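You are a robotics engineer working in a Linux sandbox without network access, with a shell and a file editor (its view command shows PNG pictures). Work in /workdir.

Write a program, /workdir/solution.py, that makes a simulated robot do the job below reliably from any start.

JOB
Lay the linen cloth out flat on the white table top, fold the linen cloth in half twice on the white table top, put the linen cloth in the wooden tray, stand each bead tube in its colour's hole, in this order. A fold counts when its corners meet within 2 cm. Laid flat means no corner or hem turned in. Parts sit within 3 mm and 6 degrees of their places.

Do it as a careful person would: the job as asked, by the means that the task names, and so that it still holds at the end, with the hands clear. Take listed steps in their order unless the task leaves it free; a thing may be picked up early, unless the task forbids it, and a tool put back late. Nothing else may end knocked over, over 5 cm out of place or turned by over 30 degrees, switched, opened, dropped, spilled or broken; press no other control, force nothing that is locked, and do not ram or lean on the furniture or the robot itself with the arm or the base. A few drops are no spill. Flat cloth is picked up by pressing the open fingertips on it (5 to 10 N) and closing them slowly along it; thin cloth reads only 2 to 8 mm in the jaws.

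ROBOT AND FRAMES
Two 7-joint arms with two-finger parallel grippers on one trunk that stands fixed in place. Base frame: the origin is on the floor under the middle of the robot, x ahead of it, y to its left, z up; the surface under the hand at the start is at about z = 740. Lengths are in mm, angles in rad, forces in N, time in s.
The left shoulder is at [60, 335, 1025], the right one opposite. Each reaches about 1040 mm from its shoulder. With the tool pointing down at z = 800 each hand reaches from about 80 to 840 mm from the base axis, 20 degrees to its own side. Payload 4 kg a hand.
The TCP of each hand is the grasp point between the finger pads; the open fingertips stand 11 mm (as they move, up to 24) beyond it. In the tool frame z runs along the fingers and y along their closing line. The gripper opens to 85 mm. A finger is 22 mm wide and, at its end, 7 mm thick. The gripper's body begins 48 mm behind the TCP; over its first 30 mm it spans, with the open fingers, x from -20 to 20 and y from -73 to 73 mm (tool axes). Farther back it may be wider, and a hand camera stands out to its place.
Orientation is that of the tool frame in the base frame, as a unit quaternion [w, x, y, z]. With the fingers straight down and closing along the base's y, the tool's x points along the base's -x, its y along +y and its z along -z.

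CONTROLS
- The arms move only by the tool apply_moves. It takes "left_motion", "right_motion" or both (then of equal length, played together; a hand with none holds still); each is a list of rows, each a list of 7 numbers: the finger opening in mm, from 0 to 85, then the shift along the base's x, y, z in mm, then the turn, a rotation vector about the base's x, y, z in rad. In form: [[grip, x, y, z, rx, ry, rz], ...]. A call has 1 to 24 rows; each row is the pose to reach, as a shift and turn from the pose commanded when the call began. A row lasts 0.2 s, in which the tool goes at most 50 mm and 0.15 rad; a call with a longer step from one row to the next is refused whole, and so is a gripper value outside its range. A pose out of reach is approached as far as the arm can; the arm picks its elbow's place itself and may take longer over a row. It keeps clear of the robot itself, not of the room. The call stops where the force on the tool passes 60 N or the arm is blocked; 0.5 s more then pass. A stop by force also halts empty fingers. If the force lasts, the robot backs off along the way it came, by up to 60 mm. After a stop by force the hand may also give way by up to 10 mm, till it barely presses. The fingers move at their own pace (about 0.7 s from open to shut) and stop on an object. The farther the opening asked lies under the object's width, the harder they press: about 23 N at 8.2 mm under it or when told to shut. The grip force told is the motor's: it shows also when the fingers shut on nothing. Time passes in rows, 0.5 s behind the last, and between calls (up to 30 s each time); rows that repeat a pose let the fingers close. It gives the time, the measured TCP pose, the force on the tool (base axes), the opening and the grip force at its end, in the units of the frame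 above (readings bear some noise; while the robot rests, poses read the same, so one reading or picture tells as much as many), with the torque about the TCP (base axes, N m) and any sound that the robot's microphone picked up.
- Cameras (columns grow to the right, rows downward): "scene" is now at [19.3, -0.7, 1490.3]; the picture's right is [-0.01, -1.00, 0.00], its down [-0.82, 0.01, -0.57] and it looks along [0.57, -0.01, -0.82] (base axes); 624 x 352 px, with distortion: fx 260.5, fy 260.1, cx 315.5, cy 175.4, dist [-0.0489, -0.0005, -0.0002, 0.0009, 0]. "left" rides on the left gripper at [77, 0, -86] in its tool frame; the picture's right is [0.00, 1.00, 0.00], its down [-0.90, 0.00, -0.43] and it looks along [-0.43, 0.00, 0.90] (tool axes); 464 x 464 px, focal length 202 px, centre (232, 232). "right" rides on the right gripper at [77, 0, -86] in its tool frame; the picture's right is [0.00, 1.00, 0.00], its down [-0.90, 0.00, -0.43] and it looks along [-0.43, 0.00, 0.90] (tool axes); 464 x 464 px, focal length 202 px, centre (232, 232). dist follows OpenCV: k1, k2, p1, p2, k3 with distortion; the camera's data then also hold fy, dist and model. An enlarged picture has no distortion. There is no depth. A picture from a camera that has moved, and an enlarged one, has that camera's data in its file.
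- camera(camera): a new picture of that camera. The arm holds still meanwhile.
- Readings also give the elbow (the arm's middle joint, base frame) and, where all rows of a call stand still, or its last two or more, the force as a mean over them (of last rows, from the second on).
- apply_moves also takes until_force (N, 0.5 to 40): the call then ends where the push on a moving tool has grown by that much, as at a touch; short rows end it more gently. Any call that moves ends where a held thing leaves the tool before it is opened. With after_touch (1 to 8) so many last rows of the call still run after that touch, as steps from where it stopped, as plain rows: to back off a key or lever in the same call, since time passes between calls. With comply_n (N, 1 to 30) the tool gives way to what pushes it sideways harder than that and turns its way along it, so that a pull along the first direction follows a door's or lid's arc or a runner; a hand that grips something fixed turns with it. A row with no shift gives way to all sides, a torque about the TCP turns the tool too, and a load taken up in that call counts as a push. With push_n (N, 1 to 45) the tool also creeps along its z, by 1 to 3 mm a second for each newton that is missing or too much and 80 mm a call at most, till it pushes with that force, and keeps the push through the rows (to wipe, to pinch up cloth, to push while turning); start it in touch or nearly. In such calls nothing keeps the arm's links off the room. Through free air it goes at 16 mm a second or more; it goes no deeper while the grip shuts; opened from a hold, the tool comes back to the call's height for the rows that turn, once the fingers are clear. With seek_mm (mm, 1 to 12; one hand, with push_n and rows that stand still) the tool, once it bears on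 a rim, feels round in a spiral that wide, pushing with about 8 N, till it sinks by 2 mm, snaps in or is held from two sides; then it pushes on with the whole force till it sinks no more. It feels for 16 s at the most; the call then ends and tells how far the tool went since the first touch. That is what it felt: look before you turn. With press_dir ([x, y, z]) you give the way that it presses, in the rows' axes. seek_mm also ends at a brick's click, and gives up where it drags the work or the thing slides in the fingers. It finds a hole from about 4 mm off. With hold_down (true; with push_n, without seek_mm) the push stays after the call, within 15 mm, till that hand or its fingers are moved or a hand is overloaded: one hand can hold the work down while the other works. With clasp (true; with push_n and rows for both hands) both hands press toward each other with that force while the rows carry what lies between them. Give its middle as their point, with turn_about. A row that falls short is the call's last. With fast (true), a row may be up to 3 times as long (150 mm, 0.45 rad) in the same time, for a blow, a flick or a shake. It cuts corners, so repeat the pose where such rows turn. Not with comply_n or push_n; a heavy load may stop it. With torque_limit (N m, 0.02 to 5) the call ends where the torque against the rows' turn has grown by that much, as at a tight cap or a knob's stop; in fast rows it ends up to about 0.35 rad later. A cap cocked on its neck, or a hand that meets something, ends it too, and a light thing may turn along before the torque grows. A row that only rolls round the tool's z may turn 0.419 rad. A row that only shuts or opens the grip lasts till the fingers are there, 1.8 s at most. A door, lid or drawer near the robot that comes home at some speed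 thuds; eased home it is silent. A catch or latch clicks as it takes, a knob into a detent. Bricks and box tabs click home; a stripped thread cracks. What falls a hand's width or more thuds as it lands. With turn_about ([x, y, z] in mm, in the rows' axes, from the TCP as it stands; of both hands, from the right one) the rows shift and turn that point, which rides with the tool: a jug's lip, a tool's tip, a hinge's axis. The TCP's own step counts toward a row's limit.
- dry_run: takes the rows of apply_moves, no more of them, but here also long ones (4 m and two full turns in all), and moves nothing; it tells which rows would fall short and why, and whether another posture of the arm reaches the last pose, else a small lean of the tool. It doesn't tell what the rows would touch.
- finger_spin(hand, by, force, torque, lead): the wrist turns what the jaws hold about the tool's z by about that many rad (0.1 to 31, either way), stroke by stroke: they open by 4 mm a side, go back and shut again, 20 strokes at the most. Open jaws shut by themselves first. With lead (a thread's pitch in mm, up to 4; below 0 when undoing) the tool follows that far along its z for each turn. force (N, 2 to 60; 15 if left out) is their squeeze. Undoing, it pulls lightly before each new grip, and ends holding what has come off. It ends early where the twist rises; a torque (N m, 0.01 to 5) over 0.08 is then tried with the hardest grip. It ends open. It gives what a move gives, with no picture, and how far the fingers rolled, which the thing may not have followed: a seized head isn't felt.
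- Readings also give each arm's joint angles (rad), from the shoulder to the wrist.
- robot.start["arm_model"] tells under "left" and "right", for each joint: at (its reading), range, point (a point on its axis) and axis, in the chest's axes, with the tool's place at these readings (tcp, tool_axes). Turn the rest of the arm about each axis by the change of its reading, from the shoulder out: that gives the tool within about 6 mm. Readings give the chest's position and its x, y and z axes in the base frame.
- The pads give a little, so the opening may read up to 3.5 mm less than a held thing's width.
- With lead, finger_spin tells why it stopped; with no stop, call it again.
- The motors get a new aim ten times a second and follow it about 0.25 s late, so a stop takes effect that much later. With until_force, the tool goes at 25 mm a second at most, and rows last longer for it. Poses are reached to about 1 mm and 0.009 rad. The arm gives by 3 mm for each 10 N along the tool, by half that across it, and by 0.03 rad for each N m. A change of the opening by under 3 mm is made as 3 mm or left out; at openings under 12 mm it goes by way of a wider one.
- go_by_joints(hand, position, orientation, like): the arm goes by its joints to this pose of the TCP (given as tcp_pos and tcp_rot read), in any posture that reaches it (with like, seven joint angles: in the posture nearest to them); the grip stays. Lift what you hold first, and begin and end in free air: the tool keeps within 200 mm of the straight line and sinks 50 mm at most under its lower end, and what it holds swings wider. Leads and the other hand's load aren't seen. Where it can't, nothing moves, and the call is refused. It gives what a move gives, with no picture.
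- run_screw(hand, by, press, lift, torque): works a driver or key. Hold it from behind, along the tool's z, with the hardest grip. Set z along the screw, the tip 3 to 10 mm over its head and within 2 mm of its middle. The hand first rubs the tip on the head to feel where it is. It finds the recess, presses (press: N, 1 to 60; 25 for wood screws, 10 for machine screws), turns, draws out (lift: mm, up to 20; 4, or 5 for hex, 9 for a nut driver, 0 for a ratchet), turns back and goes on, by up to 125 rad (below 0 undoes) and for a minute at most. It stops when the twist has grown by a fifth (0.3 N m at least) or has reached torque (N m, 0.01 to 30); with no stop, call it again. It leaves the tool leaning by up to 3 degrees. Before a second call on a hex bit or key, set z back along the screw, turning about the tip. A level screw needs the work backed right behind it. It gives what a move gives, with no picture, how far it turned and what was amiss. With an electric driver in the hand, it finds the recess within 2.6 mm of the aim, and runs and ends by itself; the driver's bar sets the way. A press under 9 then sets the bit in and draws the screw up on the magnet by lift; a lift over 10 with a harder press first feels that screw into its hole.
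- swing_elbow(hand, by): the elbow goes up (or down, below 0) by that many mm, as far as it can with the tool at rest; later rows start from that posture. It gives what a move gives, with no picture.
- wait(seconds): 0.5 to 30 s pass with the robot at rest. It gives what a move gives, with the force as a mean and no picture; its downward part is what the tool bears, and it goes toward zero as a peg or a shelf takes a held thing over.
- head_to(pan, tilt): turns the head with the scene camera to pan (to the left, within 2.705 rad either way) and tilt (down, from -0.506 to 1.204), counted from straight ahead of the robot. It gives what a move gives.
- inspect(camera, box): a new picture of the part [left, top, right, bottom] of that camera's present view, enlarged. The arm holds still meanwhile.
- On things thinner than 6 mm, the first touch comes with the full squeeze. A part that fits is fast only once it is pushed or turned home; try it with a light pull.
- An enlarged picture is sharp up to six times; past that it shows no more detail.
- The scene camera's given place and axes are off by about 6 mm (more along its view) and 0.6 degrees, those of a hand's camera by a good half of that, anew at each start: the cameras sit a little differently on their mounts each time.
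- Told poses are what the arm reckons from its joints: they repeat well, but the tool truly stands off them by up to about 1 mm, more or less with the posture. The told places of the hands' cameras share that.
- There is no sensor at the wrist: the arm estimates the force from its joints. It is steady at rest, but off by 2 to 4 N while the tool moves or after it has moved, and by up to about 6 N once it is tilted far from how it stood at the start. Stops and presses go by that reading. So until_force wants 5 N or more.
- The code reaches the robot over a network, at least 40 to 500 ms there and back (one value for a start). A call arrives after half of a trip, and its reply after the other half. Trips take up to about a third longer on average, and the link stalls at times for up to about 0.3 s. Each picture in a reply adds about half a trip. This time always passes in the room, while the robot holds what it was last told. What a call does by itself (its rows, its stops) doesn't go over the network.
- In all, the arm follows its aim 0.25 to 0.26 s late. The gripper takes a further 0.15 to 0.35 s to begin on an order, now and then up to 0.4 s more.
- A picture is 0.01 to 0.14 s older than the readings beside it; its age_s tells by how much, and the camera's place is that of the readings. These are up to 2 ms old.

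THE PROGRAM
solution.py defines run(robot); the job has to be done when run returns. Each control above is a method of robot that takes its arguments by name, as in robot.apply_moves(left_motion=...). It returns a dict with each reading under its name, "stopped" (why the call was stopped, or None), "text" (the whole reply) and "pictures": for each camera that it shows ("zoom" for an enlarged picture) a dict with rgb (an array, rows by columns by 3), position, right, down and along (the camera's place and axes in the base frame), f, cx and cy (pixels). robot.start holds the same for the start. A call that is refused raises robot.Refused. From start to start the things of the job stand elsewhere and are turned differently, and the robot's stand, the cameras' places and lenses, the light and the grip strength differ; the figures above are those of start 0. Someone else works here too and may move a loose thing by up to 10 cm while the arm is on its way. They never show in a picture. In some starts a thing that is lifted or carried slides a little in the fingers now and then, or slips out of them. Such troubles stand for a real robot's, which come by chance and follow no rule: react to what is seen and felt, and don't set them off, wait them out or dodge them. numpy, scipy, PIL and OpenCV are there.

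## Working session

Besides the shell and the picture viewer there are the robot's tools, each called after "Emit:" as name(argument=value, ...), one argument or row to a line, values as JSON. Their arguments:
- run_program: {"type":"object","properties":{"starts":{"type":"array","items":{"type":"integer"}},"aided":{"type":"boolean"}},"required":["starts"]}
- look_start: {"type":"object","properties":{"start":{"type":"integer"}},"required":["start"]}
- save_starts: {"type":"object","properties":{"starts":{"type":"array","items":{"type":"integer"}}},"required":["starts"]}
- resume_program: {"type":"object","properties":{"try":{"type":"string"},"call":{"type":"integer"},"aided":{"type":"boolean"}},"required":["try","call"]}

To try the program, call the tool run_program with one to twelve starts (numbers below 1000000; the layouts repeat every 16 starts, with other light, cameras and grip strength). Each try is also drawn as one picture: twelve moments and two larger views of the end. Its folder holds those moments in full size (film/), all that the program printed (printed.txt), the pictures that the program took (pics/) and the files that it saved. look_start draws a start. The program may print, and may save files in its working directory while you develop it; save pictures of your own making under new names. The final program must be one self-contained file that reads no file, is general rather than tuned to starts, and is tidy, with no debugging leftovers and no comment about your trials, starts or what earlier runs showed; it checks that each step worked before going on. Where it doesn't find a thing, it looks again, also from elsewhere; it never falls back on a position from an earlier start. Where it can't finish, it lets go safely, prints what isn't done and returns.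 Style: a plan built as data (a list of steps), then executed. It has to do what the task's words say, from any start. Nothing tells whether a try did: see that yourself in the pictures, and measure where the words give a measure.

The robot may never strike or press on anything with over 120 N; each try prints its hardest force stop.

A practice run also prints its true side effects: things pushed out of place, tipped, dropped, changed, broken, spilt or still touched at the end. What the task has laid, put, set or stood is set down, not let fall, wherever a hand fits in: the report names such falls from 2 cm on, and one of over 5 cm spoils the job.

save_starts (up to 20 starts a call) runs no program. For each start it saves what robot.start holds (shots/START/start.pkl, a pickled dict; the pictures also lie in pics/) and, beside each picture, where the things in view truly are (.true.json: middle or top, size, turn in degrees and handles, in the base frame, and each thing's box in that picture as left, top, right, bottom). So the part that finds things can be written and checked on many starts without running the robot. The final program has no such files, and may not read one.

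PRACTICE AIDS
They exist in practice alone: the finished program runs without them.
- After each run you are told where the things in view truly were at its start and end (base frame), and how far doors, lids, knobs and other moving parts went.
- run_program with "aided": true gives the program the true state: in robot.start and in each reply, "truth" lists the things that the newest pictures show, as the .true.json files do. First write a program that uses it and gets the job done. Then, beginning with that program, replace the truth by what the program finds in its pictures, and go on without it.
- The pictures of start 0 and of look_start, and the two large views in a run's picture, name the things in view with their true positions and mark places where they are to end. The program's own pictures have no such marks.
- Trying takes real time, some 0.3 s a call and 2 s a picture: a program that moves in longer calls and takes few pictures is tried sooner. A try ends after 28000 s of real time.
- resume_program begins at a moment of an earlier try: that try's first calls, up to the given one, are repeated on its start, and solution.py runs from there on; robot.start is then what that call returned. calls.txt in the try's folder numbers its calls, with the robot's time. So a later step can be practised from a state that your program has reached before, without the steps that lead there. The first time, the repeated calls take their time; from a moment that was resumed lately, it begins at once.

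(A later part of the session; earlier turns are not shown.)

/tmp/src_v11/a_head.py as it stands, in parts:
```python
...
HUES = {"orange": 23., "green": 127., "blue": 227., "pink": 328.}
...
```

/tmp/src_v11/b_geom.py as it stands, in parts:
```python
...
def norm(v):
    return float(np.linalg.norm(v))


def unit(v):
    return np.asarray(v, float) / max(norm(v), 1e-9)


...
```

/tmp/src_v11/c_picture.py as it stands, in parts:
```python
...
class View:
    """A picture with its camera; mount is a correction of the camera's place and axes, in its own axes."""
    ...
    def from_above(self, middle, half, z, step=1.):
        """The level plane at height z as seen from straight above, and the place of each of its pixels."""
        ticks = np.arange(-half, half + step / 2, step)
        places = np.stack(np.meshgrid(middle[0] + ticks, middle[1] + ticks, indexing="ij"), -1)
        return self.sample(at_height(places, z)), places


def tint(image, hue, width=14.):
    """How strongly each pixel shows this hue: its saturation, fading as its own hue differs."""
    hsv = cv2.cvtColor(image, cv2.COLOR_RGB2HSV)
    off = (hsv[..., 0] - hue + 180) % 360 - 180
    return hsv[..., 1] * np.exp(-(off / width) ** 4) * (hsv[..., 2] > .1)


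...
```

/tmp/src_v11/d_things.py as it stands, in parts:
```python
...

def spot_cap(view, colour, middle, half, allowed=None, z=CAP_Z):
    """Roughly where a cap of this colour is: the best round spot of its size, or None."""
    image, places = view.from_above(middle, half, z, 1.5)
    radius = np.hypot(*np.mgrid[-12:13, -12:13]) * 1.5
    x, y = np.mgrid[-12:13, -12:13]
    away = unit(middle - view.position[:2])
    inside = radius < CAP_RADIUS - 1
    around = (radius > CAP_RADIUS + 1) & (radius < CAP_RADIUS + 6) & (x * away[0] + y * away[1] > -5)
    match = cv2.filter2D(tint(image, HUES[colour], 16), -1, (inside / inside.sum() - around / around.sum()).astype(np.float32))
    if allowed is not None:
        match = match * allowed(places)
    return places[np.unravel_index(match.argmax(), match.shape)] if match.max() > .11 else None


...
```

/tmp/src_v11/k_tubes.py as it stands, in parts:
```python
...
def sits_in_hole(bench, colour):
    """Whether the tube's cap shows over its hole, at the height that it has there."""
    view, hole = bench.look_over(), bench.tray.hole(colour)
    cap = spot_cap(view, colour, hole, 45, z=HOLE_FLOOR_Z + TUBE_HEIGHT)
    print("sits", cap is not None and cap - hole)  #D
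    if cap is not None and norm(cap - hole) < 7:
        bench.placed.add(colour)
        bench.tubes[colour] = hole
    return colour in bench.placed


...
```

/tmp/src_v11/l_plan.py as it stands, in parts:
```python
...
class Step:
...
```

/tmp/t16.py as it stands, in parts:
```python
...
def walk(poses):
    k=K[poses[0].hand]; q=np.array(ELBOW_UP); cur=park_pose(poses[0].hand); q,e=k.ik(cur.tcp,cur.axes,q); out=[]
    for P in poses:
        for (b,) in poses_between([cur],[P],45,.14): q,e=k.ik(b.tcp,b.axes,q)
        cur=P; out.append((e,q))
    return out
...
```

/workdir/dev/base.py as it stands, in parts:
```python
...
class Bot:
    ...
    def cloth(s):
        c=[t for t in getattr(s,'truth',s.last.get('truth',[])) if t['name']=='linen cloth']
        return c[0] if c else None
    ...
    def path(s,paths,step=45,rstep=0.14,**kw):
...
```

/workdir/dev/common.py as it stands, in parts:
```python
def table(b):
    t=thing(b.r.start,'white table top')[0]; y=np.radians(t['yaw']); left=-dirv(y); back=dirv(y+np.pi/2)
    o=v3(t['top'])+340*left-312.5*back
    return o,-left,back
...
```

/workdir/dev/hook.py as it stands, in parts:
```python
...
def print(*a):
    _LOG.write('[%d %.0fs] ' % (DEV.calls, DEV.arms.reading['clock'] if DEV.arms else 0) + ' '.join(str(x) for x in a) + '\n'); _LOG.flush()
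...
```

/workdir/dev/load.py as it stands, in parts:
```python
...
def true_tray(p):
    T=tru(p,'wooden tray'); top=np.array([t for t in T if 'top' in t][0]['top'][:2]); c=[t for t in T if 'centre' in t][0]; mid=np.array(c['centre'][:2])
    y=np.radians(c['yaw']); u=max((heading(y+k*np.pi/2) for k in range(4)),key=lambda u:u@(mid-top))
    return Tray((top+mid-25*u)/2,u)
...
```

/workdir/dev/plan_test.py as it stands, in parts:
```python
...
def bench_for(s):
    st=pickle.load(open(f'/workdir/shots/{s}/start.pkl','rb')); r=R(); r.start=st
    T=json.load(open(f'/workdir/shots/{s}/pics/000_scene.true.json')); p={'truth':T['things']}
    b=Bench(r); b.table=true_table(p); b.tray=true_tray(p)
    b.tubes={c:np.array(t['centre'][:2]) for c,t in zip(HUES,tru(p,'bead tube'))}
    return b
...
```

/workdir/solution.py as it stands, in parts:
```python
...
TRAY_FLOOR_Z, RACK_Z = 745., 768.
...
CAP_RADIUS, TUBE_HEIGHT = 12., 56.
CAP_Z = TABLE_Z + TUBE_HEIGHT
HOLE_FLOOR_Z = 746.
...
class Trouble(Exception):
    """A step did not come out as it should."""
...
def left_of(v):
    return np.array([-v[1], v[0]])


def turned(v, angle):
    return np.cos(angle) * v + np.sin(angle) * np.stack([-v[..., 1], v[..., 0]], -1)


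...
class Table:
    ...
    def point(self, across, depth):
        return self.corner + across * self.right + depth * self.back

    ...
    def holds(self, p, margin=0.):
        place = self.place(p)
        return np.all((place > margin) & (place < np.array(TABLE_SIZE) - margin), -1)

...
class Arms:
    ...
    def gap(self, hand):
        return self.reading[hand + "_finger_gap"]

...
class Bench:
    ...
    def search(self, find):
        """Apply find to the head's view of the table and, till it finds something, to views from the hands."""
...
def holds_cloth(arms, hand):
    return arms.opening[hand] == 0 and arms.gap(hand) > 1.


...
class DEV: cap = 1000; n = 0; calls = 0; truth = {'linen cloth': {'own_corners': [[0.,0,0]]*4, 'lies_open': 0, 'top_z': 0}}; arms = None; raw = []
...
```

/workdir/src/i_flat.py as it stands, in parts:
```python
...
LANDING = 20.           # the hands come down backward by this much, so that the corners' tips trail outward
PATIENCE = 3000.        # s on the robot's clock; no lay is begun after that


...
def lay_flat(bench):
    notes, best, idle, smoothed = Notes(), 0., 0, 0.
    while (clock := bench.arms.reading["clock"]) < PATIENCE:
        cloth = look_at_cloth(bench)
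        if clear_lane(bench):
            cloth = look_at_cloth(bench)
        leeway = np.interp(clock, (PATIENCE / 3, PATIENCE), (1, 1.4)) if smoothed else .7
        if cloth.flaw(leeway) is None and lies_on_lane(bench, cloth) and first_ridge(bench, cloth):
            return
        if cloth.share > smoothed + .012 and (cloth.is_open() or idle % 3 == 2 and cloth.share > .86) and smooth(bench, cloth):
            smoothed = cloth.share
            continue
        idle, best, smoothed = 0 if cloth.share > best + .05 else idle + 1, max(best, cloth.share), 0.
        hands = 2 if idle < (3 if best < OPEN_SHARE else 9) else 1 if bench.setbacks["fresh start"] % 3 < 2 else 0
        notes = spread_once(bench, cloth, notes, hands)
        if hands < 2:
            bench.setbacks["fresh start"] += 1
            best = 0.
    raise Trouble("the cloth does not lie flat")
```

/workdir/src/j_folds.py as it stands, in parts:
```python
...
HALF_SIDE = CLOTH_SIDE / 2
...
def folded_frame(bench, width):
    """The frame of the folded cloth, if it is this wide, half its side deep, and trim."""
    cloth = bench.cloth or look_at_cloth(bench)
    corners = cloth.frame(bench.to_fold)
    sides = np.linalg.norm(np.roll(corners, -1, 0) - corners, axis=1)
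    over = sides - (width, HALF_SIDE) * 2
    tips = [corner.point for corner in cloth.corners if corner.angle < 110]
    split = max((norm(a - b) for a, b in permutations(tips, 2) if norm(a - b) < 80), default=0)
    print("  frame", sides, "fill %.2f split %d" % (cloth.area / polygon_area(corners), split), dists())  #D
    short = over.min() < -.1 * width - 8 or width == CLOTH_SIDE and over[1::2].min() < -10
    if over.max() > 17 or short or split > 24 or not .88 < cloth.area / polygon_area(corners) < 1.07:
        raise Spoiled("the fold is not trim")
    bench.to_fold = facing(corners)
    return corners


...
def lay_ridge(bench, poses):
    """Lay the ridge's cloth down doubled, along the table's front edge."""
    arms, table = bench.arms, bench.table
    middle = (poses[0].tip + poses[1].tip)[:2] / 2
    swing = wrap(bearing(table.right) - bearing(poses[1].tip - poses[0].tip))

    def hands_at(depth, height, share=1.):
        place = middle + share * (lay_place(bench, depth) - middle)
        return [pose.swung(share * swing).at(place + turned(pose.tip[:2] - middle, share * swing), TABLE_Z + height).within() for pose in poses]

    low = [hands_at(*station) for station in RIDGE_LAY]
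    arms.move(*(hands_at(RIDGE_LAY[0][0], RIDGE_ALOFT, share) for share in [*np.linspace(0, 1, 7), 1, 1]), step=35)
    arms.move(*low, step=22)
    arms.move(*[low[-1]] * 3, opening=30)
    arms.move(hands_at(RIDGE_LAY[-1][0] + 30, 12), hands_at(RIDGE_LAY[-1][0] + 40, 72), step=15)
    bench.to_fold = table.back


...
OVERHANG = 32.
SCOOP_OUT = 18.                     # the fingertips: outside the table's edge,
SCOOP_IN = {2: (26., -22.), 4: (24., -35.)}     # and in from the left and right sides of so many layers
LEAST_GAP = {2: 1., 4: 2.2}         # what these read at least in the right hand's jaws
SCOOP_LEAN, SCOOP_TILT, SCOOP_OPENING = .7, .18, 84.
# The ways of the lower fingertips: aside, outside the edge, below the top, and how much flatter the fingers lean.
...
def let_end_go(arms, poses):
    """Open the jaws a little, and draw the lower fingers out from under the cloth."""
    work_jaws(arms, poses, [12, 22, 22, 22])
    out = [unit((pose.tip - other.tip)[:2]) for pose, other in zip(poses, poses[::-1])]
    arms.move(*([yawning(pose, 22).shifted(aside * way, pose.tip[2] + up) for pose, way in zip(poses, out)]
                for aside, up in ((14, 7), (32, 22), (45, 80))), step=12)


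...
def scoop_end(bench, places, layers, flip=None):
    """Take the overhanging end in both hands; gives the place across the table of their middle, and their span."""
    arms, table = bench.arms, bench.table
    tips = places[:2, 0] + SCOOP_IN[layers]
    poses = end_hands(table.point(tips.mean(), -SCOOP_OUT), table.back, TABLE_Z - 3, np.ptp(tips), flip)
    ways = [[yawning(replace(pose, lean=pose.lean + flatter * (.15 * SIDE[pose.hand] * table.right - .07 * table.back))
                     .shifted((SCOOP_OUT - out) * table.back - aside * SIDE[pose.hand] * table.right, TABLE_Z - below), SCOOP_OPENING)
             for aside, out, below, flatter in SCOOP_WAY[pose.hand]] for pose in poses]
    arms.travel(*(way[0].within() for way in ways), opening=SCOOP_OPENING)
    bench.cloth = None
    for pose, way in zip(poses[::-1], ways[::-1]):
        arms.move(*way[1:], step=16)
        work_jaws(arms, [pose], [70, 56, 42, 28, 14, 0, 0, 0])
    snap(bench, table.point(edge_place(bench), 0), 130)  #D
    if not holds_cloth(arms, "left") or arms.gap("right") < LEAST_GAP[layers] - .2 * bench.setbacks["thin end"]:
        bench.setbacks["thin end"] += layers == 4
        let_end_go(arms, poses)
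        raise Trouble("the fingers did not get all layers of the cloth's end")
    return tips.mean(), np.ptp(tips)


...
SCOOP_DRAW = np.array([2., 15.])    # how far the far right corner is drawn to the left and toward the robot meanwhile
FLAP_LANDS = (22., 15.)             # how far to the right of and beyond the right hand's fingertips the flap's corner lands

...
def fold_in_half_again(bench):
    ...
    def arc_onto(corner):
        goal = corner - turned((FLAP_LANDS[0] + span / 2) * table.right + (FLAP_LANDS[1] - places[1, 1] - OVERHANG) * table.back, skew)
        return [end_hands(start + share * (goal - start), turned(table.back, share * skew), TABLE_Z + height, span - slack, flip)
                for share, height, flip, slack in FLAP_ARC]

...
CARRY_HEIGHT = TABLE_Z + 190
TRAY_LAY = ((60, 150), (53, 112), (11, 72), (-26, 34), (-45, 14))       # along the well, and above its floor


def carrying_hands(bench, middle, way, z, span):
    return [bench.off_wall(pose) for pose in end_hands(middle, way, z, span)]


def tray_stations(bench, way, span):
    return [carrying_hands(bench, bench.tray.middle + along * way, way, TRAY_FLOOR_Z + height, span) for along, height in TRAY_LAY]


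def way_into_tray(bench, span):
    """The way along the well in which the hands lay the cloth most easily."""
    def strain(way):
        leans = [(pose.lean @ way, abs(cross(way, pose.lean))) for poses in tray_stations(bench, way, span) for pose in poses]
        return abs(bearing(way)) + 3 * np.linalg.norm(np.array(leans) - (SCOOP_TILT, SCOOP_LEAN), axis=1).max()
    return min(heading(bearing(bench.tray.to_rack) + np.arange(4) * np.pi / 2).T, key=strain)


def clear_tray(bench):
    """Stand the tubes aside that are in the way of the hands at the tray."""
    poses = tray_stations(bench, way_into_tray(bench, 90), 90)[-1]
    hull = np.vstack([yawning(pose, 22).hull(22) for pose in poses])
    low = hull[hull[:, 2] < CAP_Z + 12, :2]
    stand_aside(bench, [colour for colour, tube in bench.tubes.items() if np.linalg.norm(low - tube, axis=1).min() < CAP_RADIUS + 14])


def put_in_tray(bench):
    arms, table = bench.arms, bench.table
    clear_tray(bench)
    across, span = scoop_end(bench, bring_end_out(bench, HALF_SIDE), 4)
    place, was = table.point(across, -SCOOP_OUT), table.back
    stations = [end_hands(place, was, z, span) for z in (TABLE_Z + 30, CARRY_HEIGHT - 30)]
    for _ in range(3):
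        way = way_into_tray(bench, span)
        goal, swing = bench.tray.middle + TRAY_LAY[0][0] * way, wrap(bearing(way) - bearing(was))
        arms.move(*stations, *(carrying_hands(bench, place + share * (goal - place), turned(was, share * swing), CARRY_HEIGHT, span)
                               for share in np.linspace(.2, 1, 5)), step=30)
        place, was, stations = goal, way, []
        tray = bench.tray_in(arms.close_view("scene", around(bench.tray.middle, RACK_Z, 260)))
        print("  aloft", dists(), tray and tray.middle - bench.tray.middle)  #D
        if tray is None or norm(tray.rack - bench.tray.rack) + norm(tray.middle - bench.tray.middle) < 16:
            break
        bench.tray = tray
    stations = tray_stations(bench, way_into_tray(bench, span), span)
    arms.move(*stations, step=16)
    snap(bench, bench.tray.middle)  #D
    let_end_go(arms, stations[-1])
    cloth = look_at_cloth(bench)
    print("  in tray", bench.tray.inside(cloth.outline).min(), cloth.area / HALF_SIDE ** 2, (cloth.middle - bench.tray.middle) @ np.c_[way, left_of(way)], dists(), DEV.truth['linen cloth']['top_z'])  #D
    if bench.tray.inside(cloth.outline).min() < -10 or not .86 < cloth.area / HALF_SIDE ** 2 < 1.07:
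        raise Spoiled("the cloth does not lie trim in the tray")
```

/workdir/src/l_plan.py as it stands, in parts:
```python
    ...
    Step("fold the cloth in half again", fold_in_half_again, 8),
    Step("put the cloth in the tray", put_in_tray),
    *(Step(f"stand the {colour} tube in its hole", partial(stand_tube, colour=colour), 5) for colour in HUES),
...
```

View /tmp/a.png

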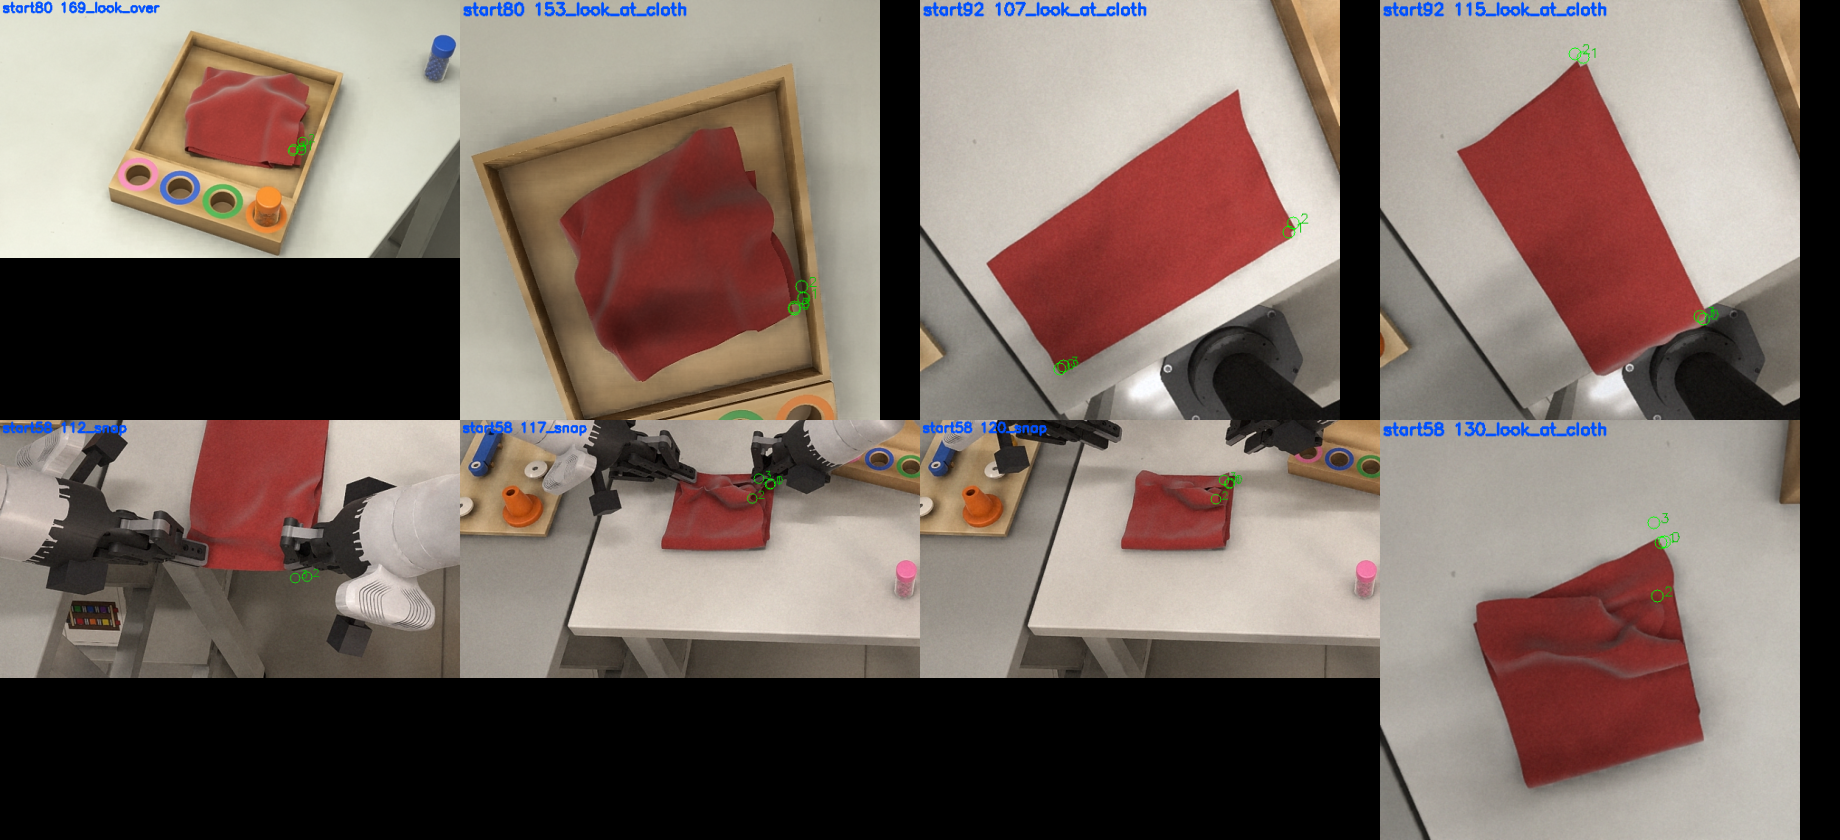

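```bash
cd /workdir; grep -n "def tint" -A10 src/c_picture.py; grep -n "def tube_in" -A12 src/g_bench.py; for d in runs/07[347]_start* runs/068_start*; do awk -v d=$d '/STEP fold the cloth in half again/{m=2;n=0} /STEP put the cloth/{m=4;n=0} m&&/^\[[0-9]+ [0-9]+s\]    \[/{if(!n++){sub(/^[^]]*\] +/,""); print m,substr(d,6),$0}}' $d/log.txt; done | sort | cut -c1-110; cat > /tmp/t53.py <<'E'
import sys,glob; sys.path.insert(0,'/workdir/dev')
from plan_test import *
from view import load as ld
for f in sorted(glob.glob('runs/07[347]_start*/d*_look_over.pkl')):
    p=ld(f); T=[t for t in p['truth'] if t['name']=='bead tube']
    if p['camera']!='scene' or not any(t['centre'][2]>772 for t in T): continue
    try: tray=true_tray(p)
    except Exception: continue
    v=View(p,'scene',p['mount']); out=[]
    for c in HUES:
        hole=tray.hole(c); inside=any(norm(np.array(t['centre'][:2])-hole)<6 for t in T)
        image,places=v.from_above(hole,45,802.,1.5)
        radius=np.hypot(*np.mgrid[-12:13,-12:13])*1.5; x,y=np.mgrid[-12:13,-12:13]; away=unit(hole-v.position[:2])
        i=radius<11; a=(radius>13)&(radius<18)&(x*away[0]+y*away[1]>-5)
        m=cv2.filter2D(tint(image,HUES[c],16),-1,(i/i.sum()-a/a.sum()).astype(np.float32)); d=np.linalg.norm(places-hole,axis=-1)
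        k=np.unravel_index((m*(d<12)).argmax(),m.shape)
        out.append('%s%s %.2f@%d/%.2f'%(c[0],'+' if inside else '-',m[k],d[k],m.max()))
    print(f[5:22],*out)
E
python3 /tmp/t53.py 2>&1 | awk 'NR%2==1' | head -50
```

```text
52:def tint(image, hue, width=14.):
53-    """How strongly each pixel shows this hue: its saturation, fading as its own hue differs."""
54-    hsv = cv2.cvtColor(image, cv2.COLOR_RGB2HSV)
55-    off = (hsv[..., 0] - hue + 180) % 360 - 180
56-    return hsv[..., 1] * np.exp(-(off / width) ** 4) * (hsv[..., 2] > .1)
57-
58-
59-def cloth_mask(image):
60-    red, green, blue = np.moveaxis(image, -1, 0)
61-    return (red > 1.3 * green) & (red > 1.25 * blue) & (np.abs(green - blue) < .2 * (red - np.minimum(green, blue)))
62-
67:    def tube_in(self, view, colour):
68-        """Roughly where the tube of this colour stands on the table, its ring on the rack aside."""
69-        ring = view.relevel(self.tray.hole(colour), RACK_Z, CAP_Z)
70-
71-        def allowed(places):
72-            return self.table.holds(places, -10) & (np.linalg.norm(places - ring, axis=-1) > 30) \
73-                & (self.tray.distance(places) > -15)
74-        return spot_cap(view, colour, self.table.middle, 440, allowed)
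75-
76-    def look_over(self):
77-        """Find the tray again, and such tubes as show; gives the view."""
78-        def find(view):
79-            tray = self.tray_in(view)
2 068_start49 [2.0, 2.8] [[214, -6, 6], [225, -25, 18], [227, 234, 6], [227, 236, 1]]
2 068_start50 [1.5, 1.5] [[229, 232, 1], [231, -1, -32], [222, -27, 14], [233, 233, 5]]
2 068_start52 [2.0, 1.2] [[205, -1, -31], [243, -17, 16], [222, 243, 6], [226, 232, 2]]
2 068_start52 [2.0, 1.5] [[193, 2, -33], [240, -21, 14], [222, 245, 6], [227, 229, 1]]
2 068_start52 [2.0, 1.5] [[196, 0, -30], [237, -19, 16], [225, 240, 6], [229, 222, 1]]
2 068_start52 [2.0, 1.5] [[209, 1, -39], [238, -20, 15], [219, 240, 6], [222, 234, 2]]
2 068_start52 [2.0, 1.5] [[213, 0, -37], [235, -21, 15], [218, 239, 5], [221, 235, 3]]
2 068_start52 [2.0, 1.5] [[223, -7, -29], [236, -21, 16], [217, 241, 7], [218, 241, 2]]
2 068_start52 [2.0, 1.5] [[225, 0, 0], [227, -24, 17], [229, 244, 6], [229, 246, 2]]
2 068_start53 [2.0, 2.0] [[237, 231, 6], [213, -16, -1], [224, -32, 12], [239, 231, 7]]
2 068_start54 [3.4, 1.9] [[231, 231, 16], [234, 233, 1], [222, -26, 12], [229, -22, 22]]
2 068_start58 [2.0, 1.6] [[231, -12, -26], [225, -27, 14], [231, 241, 1], [230, 241, 1]]
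2 068_start59 [2.0, 2.0] [[221, -31, 15], [221, -24, 15], [221, 234, 1], [227, 229, 2]]
2 068_start62 [2.0, 2.0] [[227, 237, 7], [227, 236, 1], [220, -22, 18], [226, -23, 25]]
2 073_start65 [2.0, 2.0] [[232, -23, 25], [231, 246, 5], [227, 248, 1], [220, -14, 12]]
2 073_start68 [1.9, 1.9] [[230, -30, 18], [210, 229, 19], [218, 243, 1], [223, -22, 10]]
2 073_start70 [2.0, 2.0] [[232, 239, 1], [231, 231, 1], [222, -31, 7], [230, -21, 18]]
2 073_start72 [2.0, 2.0] [[233, 231, 1], [226, 233, 1], [216, -26, 5], [223, -24, 14]]
2 073_start73 [1.9, 1.9] [[225, 242, 1], [219, -23, 8], [223, -28, 12], [232, 235, 9]]
2 073_start73 [1.9, 1.9] [[234, 232, 1], [222, -25, 10], [225, -27, 15], [236, 229, 5]]
2 073_start75 [2.0, 2.0] [[215, -32, 17], [209, -33, 9], [234, 236, 1], [228, 237, 2]]
2 073_start75 [2.0, 2.0] [[236, 236, 1], [225, -21, 16], [220, -27, 9], [235, 233, 1]]
2 074_start83 [2.4, 2.1] [[228, 236, 5], [220, -27, 12], [223, -33, 16], [235, 228, 9]]
2 074_start84 [2.7, 2.0] [[217, -28, 6], [226, -21, 18], [233, 237, 9], [231, 233, 1]]
2 074_start86 [2.4, 2.0] [[233, 235, 6], [231, 235, 1], [216, -24, 6], [225, -24, 17]]
2 074_start89 [3.6, 1.9] [[235, 233, 4], [231, 230, 1], [216, -31, 5], [225, -24, 17]]
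2 074_start91 [6.8, 2.0] [[223, -26, 16], [226, 229, 24], [234, 237, 1], [219, -30, 10]]
2 074_start92 [2.0, 2.0] [[224, -26, 18], [230, 236, 6], [227, 238, 5], [216, -22, 8]]
2 074_start94 [2.5, 2.2] [[232, 242, 1], [211, -8, 0], [226, -26, 18], [231, 241, 4]]
2 074_start95 [2.7, 2.1] [[229, 231, 8], [222, -25, 11], [226, -26, 17], [229, 229, 10]]
2 077_start54 [9.1, 1.9] [[236, 240, 5], [234, 238, 1], [216, -25, 7], [226, -24, 18]]
2 077_start58 [2.0, 1.6] [[229, 238, 4], [227, 239, 1], [229, -11, -24], [224, -27, 11]]
2 077_start65 [2.0, 2.0] [[219, -28, 6], [233, 232, 1], [234, 234, 1], [227, -25, 17]]
2 077_start70 [2.7, 2.0] [[235, 237, 9], [230, 233, 4], [216, -27, 6], [224, -21, 17]]
2 077_start80 [1.5, 2.1] [[227, -30, 17], [232, 236, 11], [227, 239, 8], [221, -23, 10]]
2 077_start83 [2.1, 2.1] [[221, 242, 5], [227, -25, 13], [231, -29, 19], [225, 235, 7]]
2 077_start93 [2.0, 2.0] [[223, 238, 2], [219, 237, 1], [215, -27, 4], [228, -19, 20]]
2 077_start94 [1.4, 2.2] [[218, -27, 6], [217, -19, 7], [235, 225, 1], [234, 228, 1]]
4 068_start49 [11.2, 4.8] [[232, -14, 28], [226, -25, 18], [223, -22, 13], [222, -20, 11]]
4 068_start53 [5.5, 2.5] [[213, -25, -10], [223, -2, 8], [234, -18, 17], [214, -31, -7]]
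4 068_start54 [2.3, 3.0] [[229, -30, 17], [222, -12, 10], [229, -26, 20], [231, -29, 20]]
4 068_start58 [8.1, 2.9] [[227, -20, 12], [234, -15, 20], [225, -32, 7], [214, -13, -4]]
4 068_start59 [3.3, 4.0] [[221, -17, 18], [219, -26, 14], [209, -27, 1], [208, -33, 0]]
4 068_start62 [3.5, 3.1] [[228, -25, 19], [225, -25, 14], [226, -29, 18], [226, -34, 16]]
4 073_start65 [2.8, 2.8] [[223, -31, 24], [220, -26, 20], [219, -21, 18], [220, -22, 22]]
4 073_start68 [3.5, 2.7] [[222, -32, 15], [197, -35, 7], [215, -27, 6], [216, -26, 10]]
4 073_start70 [3.1, 2.7] [[221, -31, 13], [212, -28, 3], [225, -28, 20], [222, -31, 15]]
4 073_start72 [8.5, 2.8] [[225, -22, 14], [221, -14, 10], [232, -18, 24], [229, -22, 19]]
4 073_start73 [3.2, 3.5] [[217, -27, 6], [231, -27, 26], [231, -27, 24], [216, -33, 6]]
4 073_start73 [9.6, 2.6] [[227, -2, -26], [227, -21, 11], [230, -11, 15], [221, -18, -31]]
4 074_start83 [2.4, 2.4] [[218, -11, 6], [230, -27, 20], [232, -27, 20], [217, -28, 3]]
4 074_start84 [2.7, 2.4] [[233, -21, 18], [228, -28, 11], [228, -29, 11], [216, -21, -5]]
4 074_start86 [3.6, 2.8] [[226, -34, 9], [216, -27, -3], [230, -24, 17], [232, -20, 19]]
4 074_start92 [2.8, 2.0] [[231, -24, 17], [223, -22, -26], [223, -18, -25], [232, -24, 19]]
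4 074_start94 [2.9, 2.9] [[216, -28, 4], [224, -22, 15], [226, -34, 16], [219, -31, 8]]
4 074_start95 [9.7, 2.1] [[227, -16, -26], [232, -16, 19], [230, -18, 15], [223, -11, -20]]
4 077_start54 [9.5, 3.0] [[223, -26, 30], [220, -24, 26], [221, -25, 30], [222, -29, 29]]
4 077_start58 [3.2, 2.3] [[217, -30, 11], [211, -26, 4], [191, -37, -15], [228, -30, 25]]
4 077_start65 [2.5, 2.8] [[223, -33, 22], [222, -22, 19], [227, -24, 25], [224, -31, 21]]
4 077_start70 [2.4, 2.7] [[231, -18, 31], [225, -14, 23], [226, -23, 27], [226, -23, 26]]
4 077_start80 [3.2, 4.0] [[219, -12, 27], [218, -14, 25], [220, -4, 20], [222, -9, 31]]
4 077_start83 [3.6, 2.7] [[218, -21, 15], [229, -27, 30], [231, -28, 31], [216, -26, 13]]
4 077_start94 [2.9, 2.9] [[223, -29, 23], [217, -18, 15], [213, -26, 9], [212, -24, 8]]
073_start65/d173_ o+ 0.74@1/0.74 g- 0.03@11/0.08 b- 0.13@3/0.15 p- 0.07@1/0.09
073_start65/d201_ o+ 0.74@1/0.74 g+ 0.57@3/0.57 b+ 0.73@1/0.73 p- 0.07@1/0.09
073_start70/d192_ o+ 0.64@3/0.64 g+ 0.51@3/0.51 b- 0.00@11/0.13 p- 0.00@11/0.08
073_start70/d204_ o+ 0.64@3/0.64 g+ 0.51@3/0.51 b- 0.00@11/0.13 p- 0.00@11/0.08
073_start72/d227_ o+ 0.64@0/0.64 g- 0.00@11/0.01 b- 0.04@9/0.13 p- 0.04@11/0.10
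073_start72/d256_ o+ 0.70@1/0.70 g+ 0.54@2/0.54 b+ 0.68@2/0.68 p- 0.04@10/0.09
073_start73/d310_ o+ 0.72@1/0.72 g- 0.00@7/0.03 b- 0.05@11/0.14 p- 0.03@11/0.10
073_start73/d338_ o+ 0.72@2/0.72 g+ 0.53@3/0.53 b+ 0.66@2/0.66 p- 0.03@11/0.11
074_start83/d185_ o+ 0.49@2/0.49 g- 0.00@11/0.02 b- 0.11@7/0.16 p- 0.04@6/0.09
074_start83/d199_ o+ 0.49@2/0.49 g+ 0.52@3/0.52 b- 0.10@7/0.17 p- 0.04@6/0.08
074_start83/d213_ o+ 0.49@2/0.49 g+ 0.52@3/0.52 b+ 0.71@1/0.71 p- 0.04@11/0.09
074_start84/d371_ o+ 0.69@2/0.69 g- 0.00@10/0.02 b- 0.08@9/0.16 p- 0.05@7/0.12
074_start86/d182_ o+ 0.70@2/0.70 g- 0.00@11/0.02 b- 0.02@11/0.14 p- 0.01@11/0.10
074_start86/d197_ o+ 0.70@2/0.70 g+ 0.50@1/0.50 b- 0.02@11/0.13 p- 0.01@11/0.10
074_start86/d199_ o+ 0.70@2/0.70 g+ 0.50@1/0.50 b- 0.02@11/0.13 p- 0.01@11/0.10
074_start86/d213_ o+ 0.82@1/0.82 g+ 0.59@1/0.59 b+ 0.74@1/0.74 p- 0.04@11/0.11
074_start86/d215_ o+ 0.82@1/0.82 g+ 0.59@1/0.59 b+ 0.74@1/0.74 p- 0.04@11/0.11
074_start92/d189_ o+ 0.61@0/0.61 g- 0.00@10/0.02 b- 0.09@11/0.16 p- 0.04@11/0.10
074_start92/d191_ o+ 0.61@0/0.61 g- 0.00@10/0.02 b- 0.09@11/0.16 p- 0.04@11/0.10
074_start92/d205_ o+ 0.61@0/0.61 g+ 0.53@2/0.53 b- 0.08@11/0.16 p- 0.04@11/0.10
074_start92/d219_ o+ 0.61@1/0.61 g+ 0.53@2/0.53 b+ 0.67@2/0.67 p- 0.04@11/0.10
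074_start92/d221_ o+ 0.61@1/0.61 g+ 0.53@2/0.53 b+ 0.67@2/0.67 p- 0.04@11/0.10
074_start92/d235_ o+ 0.61@1/0.61 g+ 0.53@2/0.53 b+ 0.67@2/0.67 p+ 0.37@1/0.37
074_start94/d182_ o+ 0.66@1/0.66 g- 0.00@11/0.01 b- 0.07@9/0.18 p- 0.03@8/0.09
074_start94/d196_ o+ 0.66@1/0.66 g+ 0.52@3/0.52 b- 0.08@9/0.18 p- 0.03@8/0.09
074_start94/d210_ o+ 0.66@1/0.66 g+ 0.52@3/0.52 b+ 0.70@0/0.70 p- 0.04@8/0.09
077_start54/d183_ o+ 0.67@3/0.67 g- 0.00@11/0.01 b- 0.01@11/0.13 p- 0.00@11/0.07
077_start54/d198_ o+ 0.67@3/0.67 g+ 0.49@3/0.49 b- 0.01@11/0.13 p- 0.00@11/0.08
077_start58/d171_ o+ 0.53@2/0.53 g- 0.00@11/0.05 b- 0.09@9/0.15 p- 0.05@9/0.10
077_start58/d185_ o+ 0.52@2/0.52 g+ 0.55@4/0.55 b- 0.09@9/0.14 p- 0.05@9/0.10
077_start58/d199_ o+ 0.52@2/0.52 g+ 0.55@4/0.55 b+ 0.73@4/0.73 p- 0.05@9/0.09
077_start70/d201_ o+ 0.64@3/0.64 g- 0.00@11/0.01 b- 0.00@11/0.13 p- 0.00@11/0.08
077_start70/d203_ o+ 0.79@3/0.79 g- 0.02@11/0.10 b- 0.04@11/0.16 p- 0.03@11/0.10
077_start80/d169_ o+ 0.41@2/0.42 g- 0.08@11/0.10 b- 0.14@11/0.15 p- 0.08@10/0.09
077_start80/d171_ o+ 0.41@2/0.42 g- 0.08@11/0.10 b- 0.14@11/0.15 p- 0.08@10/0.09
077_start80/d176_ o+ 0.41@2/0.42 g- 0.08@1/0.10 b- 0.14@11/0.15 p- 0.08@10/0.09
077_start80/d181_ o+ 0.41@2/0.42 g- 0.08@11/0.10 b- 0.14@11/0.15 p- 0.08@10/0.09
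077_start80/d186_ o+ 0.41@2/0.41 g- 0.08@11/0.10 b- 0.14@11/0.15 p- 0.08@10/0.09
077_start94/d163_ o+ 0.66@1/0.66 g- 0.00@11/0.02 b- 0.06@9/0.17 p- 0.03@8/0.09
077_start94/d177_ o+ 0.66@2/0.66 g+ 0.52@3/0.52 b- 0.07@9/0.18 p- 0.03@8/0.09
077_start94/d191_ o+ 0.65@2/0.65 g+ 0.52@3/0.52 b+ 0.70@1/0.70 p- 0.03@8/0.09
```

```bash
cd /workdir; cp -r src /tmp/src_v12; python3 - <<'E'
def rep(a,b):
    global s
    assert s.count(a)==1,a
    s=s.replace(a,b)
p='src/j_folds.py'; s=open(p).read()
rep('''SCOOP_IN = {2: (26., -22.), 4: (24., -35.)}     # and in from the left and right sides of so many layers
LEAST_GAP = {2: 1., 4: 2.2}         # what these read at least in the right hand's jaws
''','''SCOOP_IN = (26., -22.), (24., -35.)     # and in from the cloth's left and right sides; farther where layers may be missed
LEAST_GAP = {2: 1.75, 4: 2.25}      # what so many layers read at least in the jaws
''')
rep('''    arms, table = bench.arms, bench.table
    tips = places[:2, 0] + SCOOP_IN[layers]
''','''    arms, table = bench.arms, bench.table
    again = bench.setbacks["missed layer", layers] % 2
    tips = places[:2, 0] + SCOOP_IN[again or layers > 2]
''')
rep('''    if not holds_cloth(arms, "left") or arms.gap("right") < LEAST_GAP[layers] - .2 * bench.setbacks["thin end"]:
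        bench.setbacks["thin end"] += layers == 4
        let_end_go(arms, poses)
        raise Trouble("the fingers did not get all layers of the cloth's end")''','''    if not holds_cloth(arms, "left") or arms.gap("right") < LEAST_GAP[layers]:
        bench.setbacks["missed layer", layers] += 1
        let_end_go(arms, poses)
        raise (Spoiled if again else Trouble)("the fingers did not get all layers of the cloth's end")''')
rep('''FLAP_LANDS = (22., 15.)             # how far to the right of and beyond the right hand's fingertips the flap's corner lands''',
    '''FLAP_DRIFT = (2.5, 13.)             # how far to the right and away from the robot the flap's corner goes as it is let go''')
rep('''        goal = corner - turned((FLAP_LANDS[0] + span / 2) * table.right + (FLAP_LANDS[1] - places[1, 1] - OVERHANG) * table.back, skew)
''','''        right, back = np.add(FLAP_DRIFT, (places[1, 0] - across, -places[1, 1] - OVERHANG))
        goal = corner - turned(right * table.right + back * table.back, skew)
''')
rep('''for corner in cloth.corners if corner.angle < 110]''','''for corner in cloth.corners if corner.angle < 110 and bench.table.holds(corner.point, 3)]''')
rep('''TRAY_LAY = ((60, 150), (53, 112), (11, 72), (-26, 34), (-45, 14))       # along the well, and above its floor
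''','''TRAY_LAY = ((64, 150), (57, 112), (15, 72), (-22, 34), (-41, 14))       # along the well, and above its floor
TRAY_ASIDE = 7.         # the hands hold the cloth this far to the left of its middle
''')
rep('''    return [carrying_hands(bench, bench.tray.middle + along * way, way, TRAY_FLOOR_Z + height, span) for along, height in TRAY_LAY]''',
'''    middle = bench.tray.middle + TRAY_ASIDE * left_of(way)
    return [carrying_hands(bench, middle + along * way, way, TRAY_FLOOR_Z + height, span) for along, height in TRAY_LAY]''')
rep('not .86 < cloth.area / HALF_SIDE ** 2 < 1.07','not .78 < cloth.area / HALF_SIDE ** 2 < 1.075')
rep('way_into_tray(bench, 90), 90)','way_into_tray(bench, 80), 80)')
open(p,'w').write(s)
p='src/d_things.py'; s=open(p).read()
rep('allowed=None, z=CAP_Z):','allowed=None, z=CAP_Z, least=.11):')
rep('if match.max() > .11 else None','if match.max() > least else None')
open(p,'w').write(s)
p='src/k_tubes.py'; s=open(p).read()
rep('''cap = spot_cap(view, colour, hole, 45, z=HOLE_FLOOR_Z + TUBE_HEIGHT)''','''cap = spot_cap(view, colour, hole, 45, lambda places: np.linalg.norm(places - hole, axis=-1) < 12, HOLE_FLOOR_Z + TUBE_HEIGHT, .2)''')
rep('norm(cap - hole) < 7:','norm(cap - hole) < 8:')
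open(p,'w').write(s)
p='src/i_flat.py'; s=open(p).read()
rep('''PATIENCE = 3000.        # s on the robot's clock; no lay is begun after that
''','''PATIENCE = 1250.        # s on the robot's clock; no lay is begun after that
LEEWAY = (1000., 3000.), (1., 1.4)      # at these times, the flatness asked for is eased by these factors
''')
rep('np.interp(clock, (PATIENCE / 3, PATIENCE), (1, 1.4))','np.interp(clock, *LEEWAY)')
open(p,'w').write(s)
p='src/l_plan.py'; s=open(p).read()
rep('Step("put the cloth in the tray", put_in_tray)','Step("put the cloth in the tray", put_in_tray, 6)')
open(p,'w').write(s)
E
sh dev/mk.sh; cat > /tmp/t54.py <<'E'
import sys,glob; sys.path.insert(0,'/workdir/dev')
from plan_test import *
from view import load as ld
import load as L
for f in ('runs/077_start80/d169_look_over.pkl','runs/074_start92/d235_look_over.pkl'):
    p=ld(f); b=bench_for(0); b.tray=true_tray(p); v=View(p,'scene',p['mount']); b.look_over=lambda: v
    print([sits_in_hole(b,c) for c in HUES])
for s in (0,2,5,11,12,13):
    b=bench_for(s); w=way_into_tray(b,79); print(s,[(round(x.reach),round(norm(x.lean),2)) for x in tray_stations(b,w,79)[-1]], b.table.holds(b.table.point(100,-5),3), b.table.holds(b.table.point(100,10),3))
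print(SCOOP_IN[0 or 2>2],SCOOP_IN[0 or 4>2],SCOOP_IN[1 or 2>2])
E
python3 /tmp/t54.py; sh dev/final.sh; python3 -m pyflakes solution.py 2>&1 | head; python3 - <<'E'
import ast,builtins,re
src=open('/workdir/solution.py').read(); t=ast.parse(src)
names={n.id for n in ast.walk(t) if isinstance(n,ast.Name) and isinstance(n.ctx,ast.Load)}
defs={n.id for n in ast.walk(t) if isinstance(n,ast.Name) and not isinstance(n.ctx,ast.Load)}|{n.name for n in ast.walk(t) if isinstance(n,(ast.FunctionDef,ast.ClassDef))}|{n.arg for n in ast.walk(t) if isinstance(n,ast.arg)}|{(a.asname or a.name) for n in ast.walk(t) if isinstance(n,(ast.Import,ast.ImportFrom)) for a in n.names}|{n.name for n in ast.walk(t) if isinstance(n,ast.ExceptHandler)}
print('undefined',names-defs-set(dir(builtins)))
print('unused',[d for d in defs if d and len(re.findall(r'\b%s\b'%re.escape(d),src))==1])
print([l for l in src.split('\n') if re.search(r'print\(|truth|DEV|open\(',l)]); print(len(src.split('\n')),max(map(len,src.split('\n'))))
E
```

```text
sits [ 1.5 -1.5]
sits False
sits False
sits False
[True, False, False, False]
sits [0.  1.5]
sits [-1.5  1.5]
sits [-1.5  1.5]
sits [0.  1.5]
[True, True, True, True]
0 [(577, 0.72), (325, 0.72)] False True
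2 [(550, 0.72), (390, 0.72)] False True
5 [(543, 0.72), (664, 0.52)] False True
11 [(577, 0.72), (650, 0.72)] False True
12 [(428, 0.72), (374, 0.72)] False True
13 [(523, 0.72), (337, 0.72)] False True
(26.0, -22.0) (24.0, -35.0) (24.0, -35.0)
python3.13: No module named pyflakes
undefined set()
unused []
['    def is_open(self):', 'def press_open(arms, ways, opening):', '            print(f"Laying the cloth down by one hand, since {trouble}.")', '    press_open(arms, {pose.hand: outward_slide(bench, pose, way) for pose in landed}, CORNER_OPENING + 4)', '        print(f"Smoothing was cut short: {trouble}.")', '        if cloth.share > smoothed + .012 and (cloth.is_open() or idle % 3 == 2 and cloth.share > .86) and smooth(bench, cloth):', '        press_open(arms, dict.fromkeys(HANDS, np.zeros(2)), RIDGE_OPENING + 10)', '                print(f"While letting go: {trouble}.")', '            print(f"Could not {step.name}: {trouble}.")', '                print("Not done: " + "; ".join(later.name for later in PLAN[index:-1]) + ".")', '    print("All steps are done.")']
2047 145
```

```bash
cd /workdir; grep -n "PATIENCE" solution.py src/*.py | head; wc -l solution.py
```

```text
solution.py:1182:PATIENCE = 1250.        # s on the robot's clock; no lay is begun after that
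solution.py:1449:    while (clock := bench.arms.reading["clock"]) < PATIENCE:
src/i_flat.py:9:PATIENCE = 1250.        # s on the robot's clock; no lay is begun after that
src/i_flat.py:281:    while (clock := bench.arms.reading["clock"]) < PATIENCE:
2046 solution.py
```

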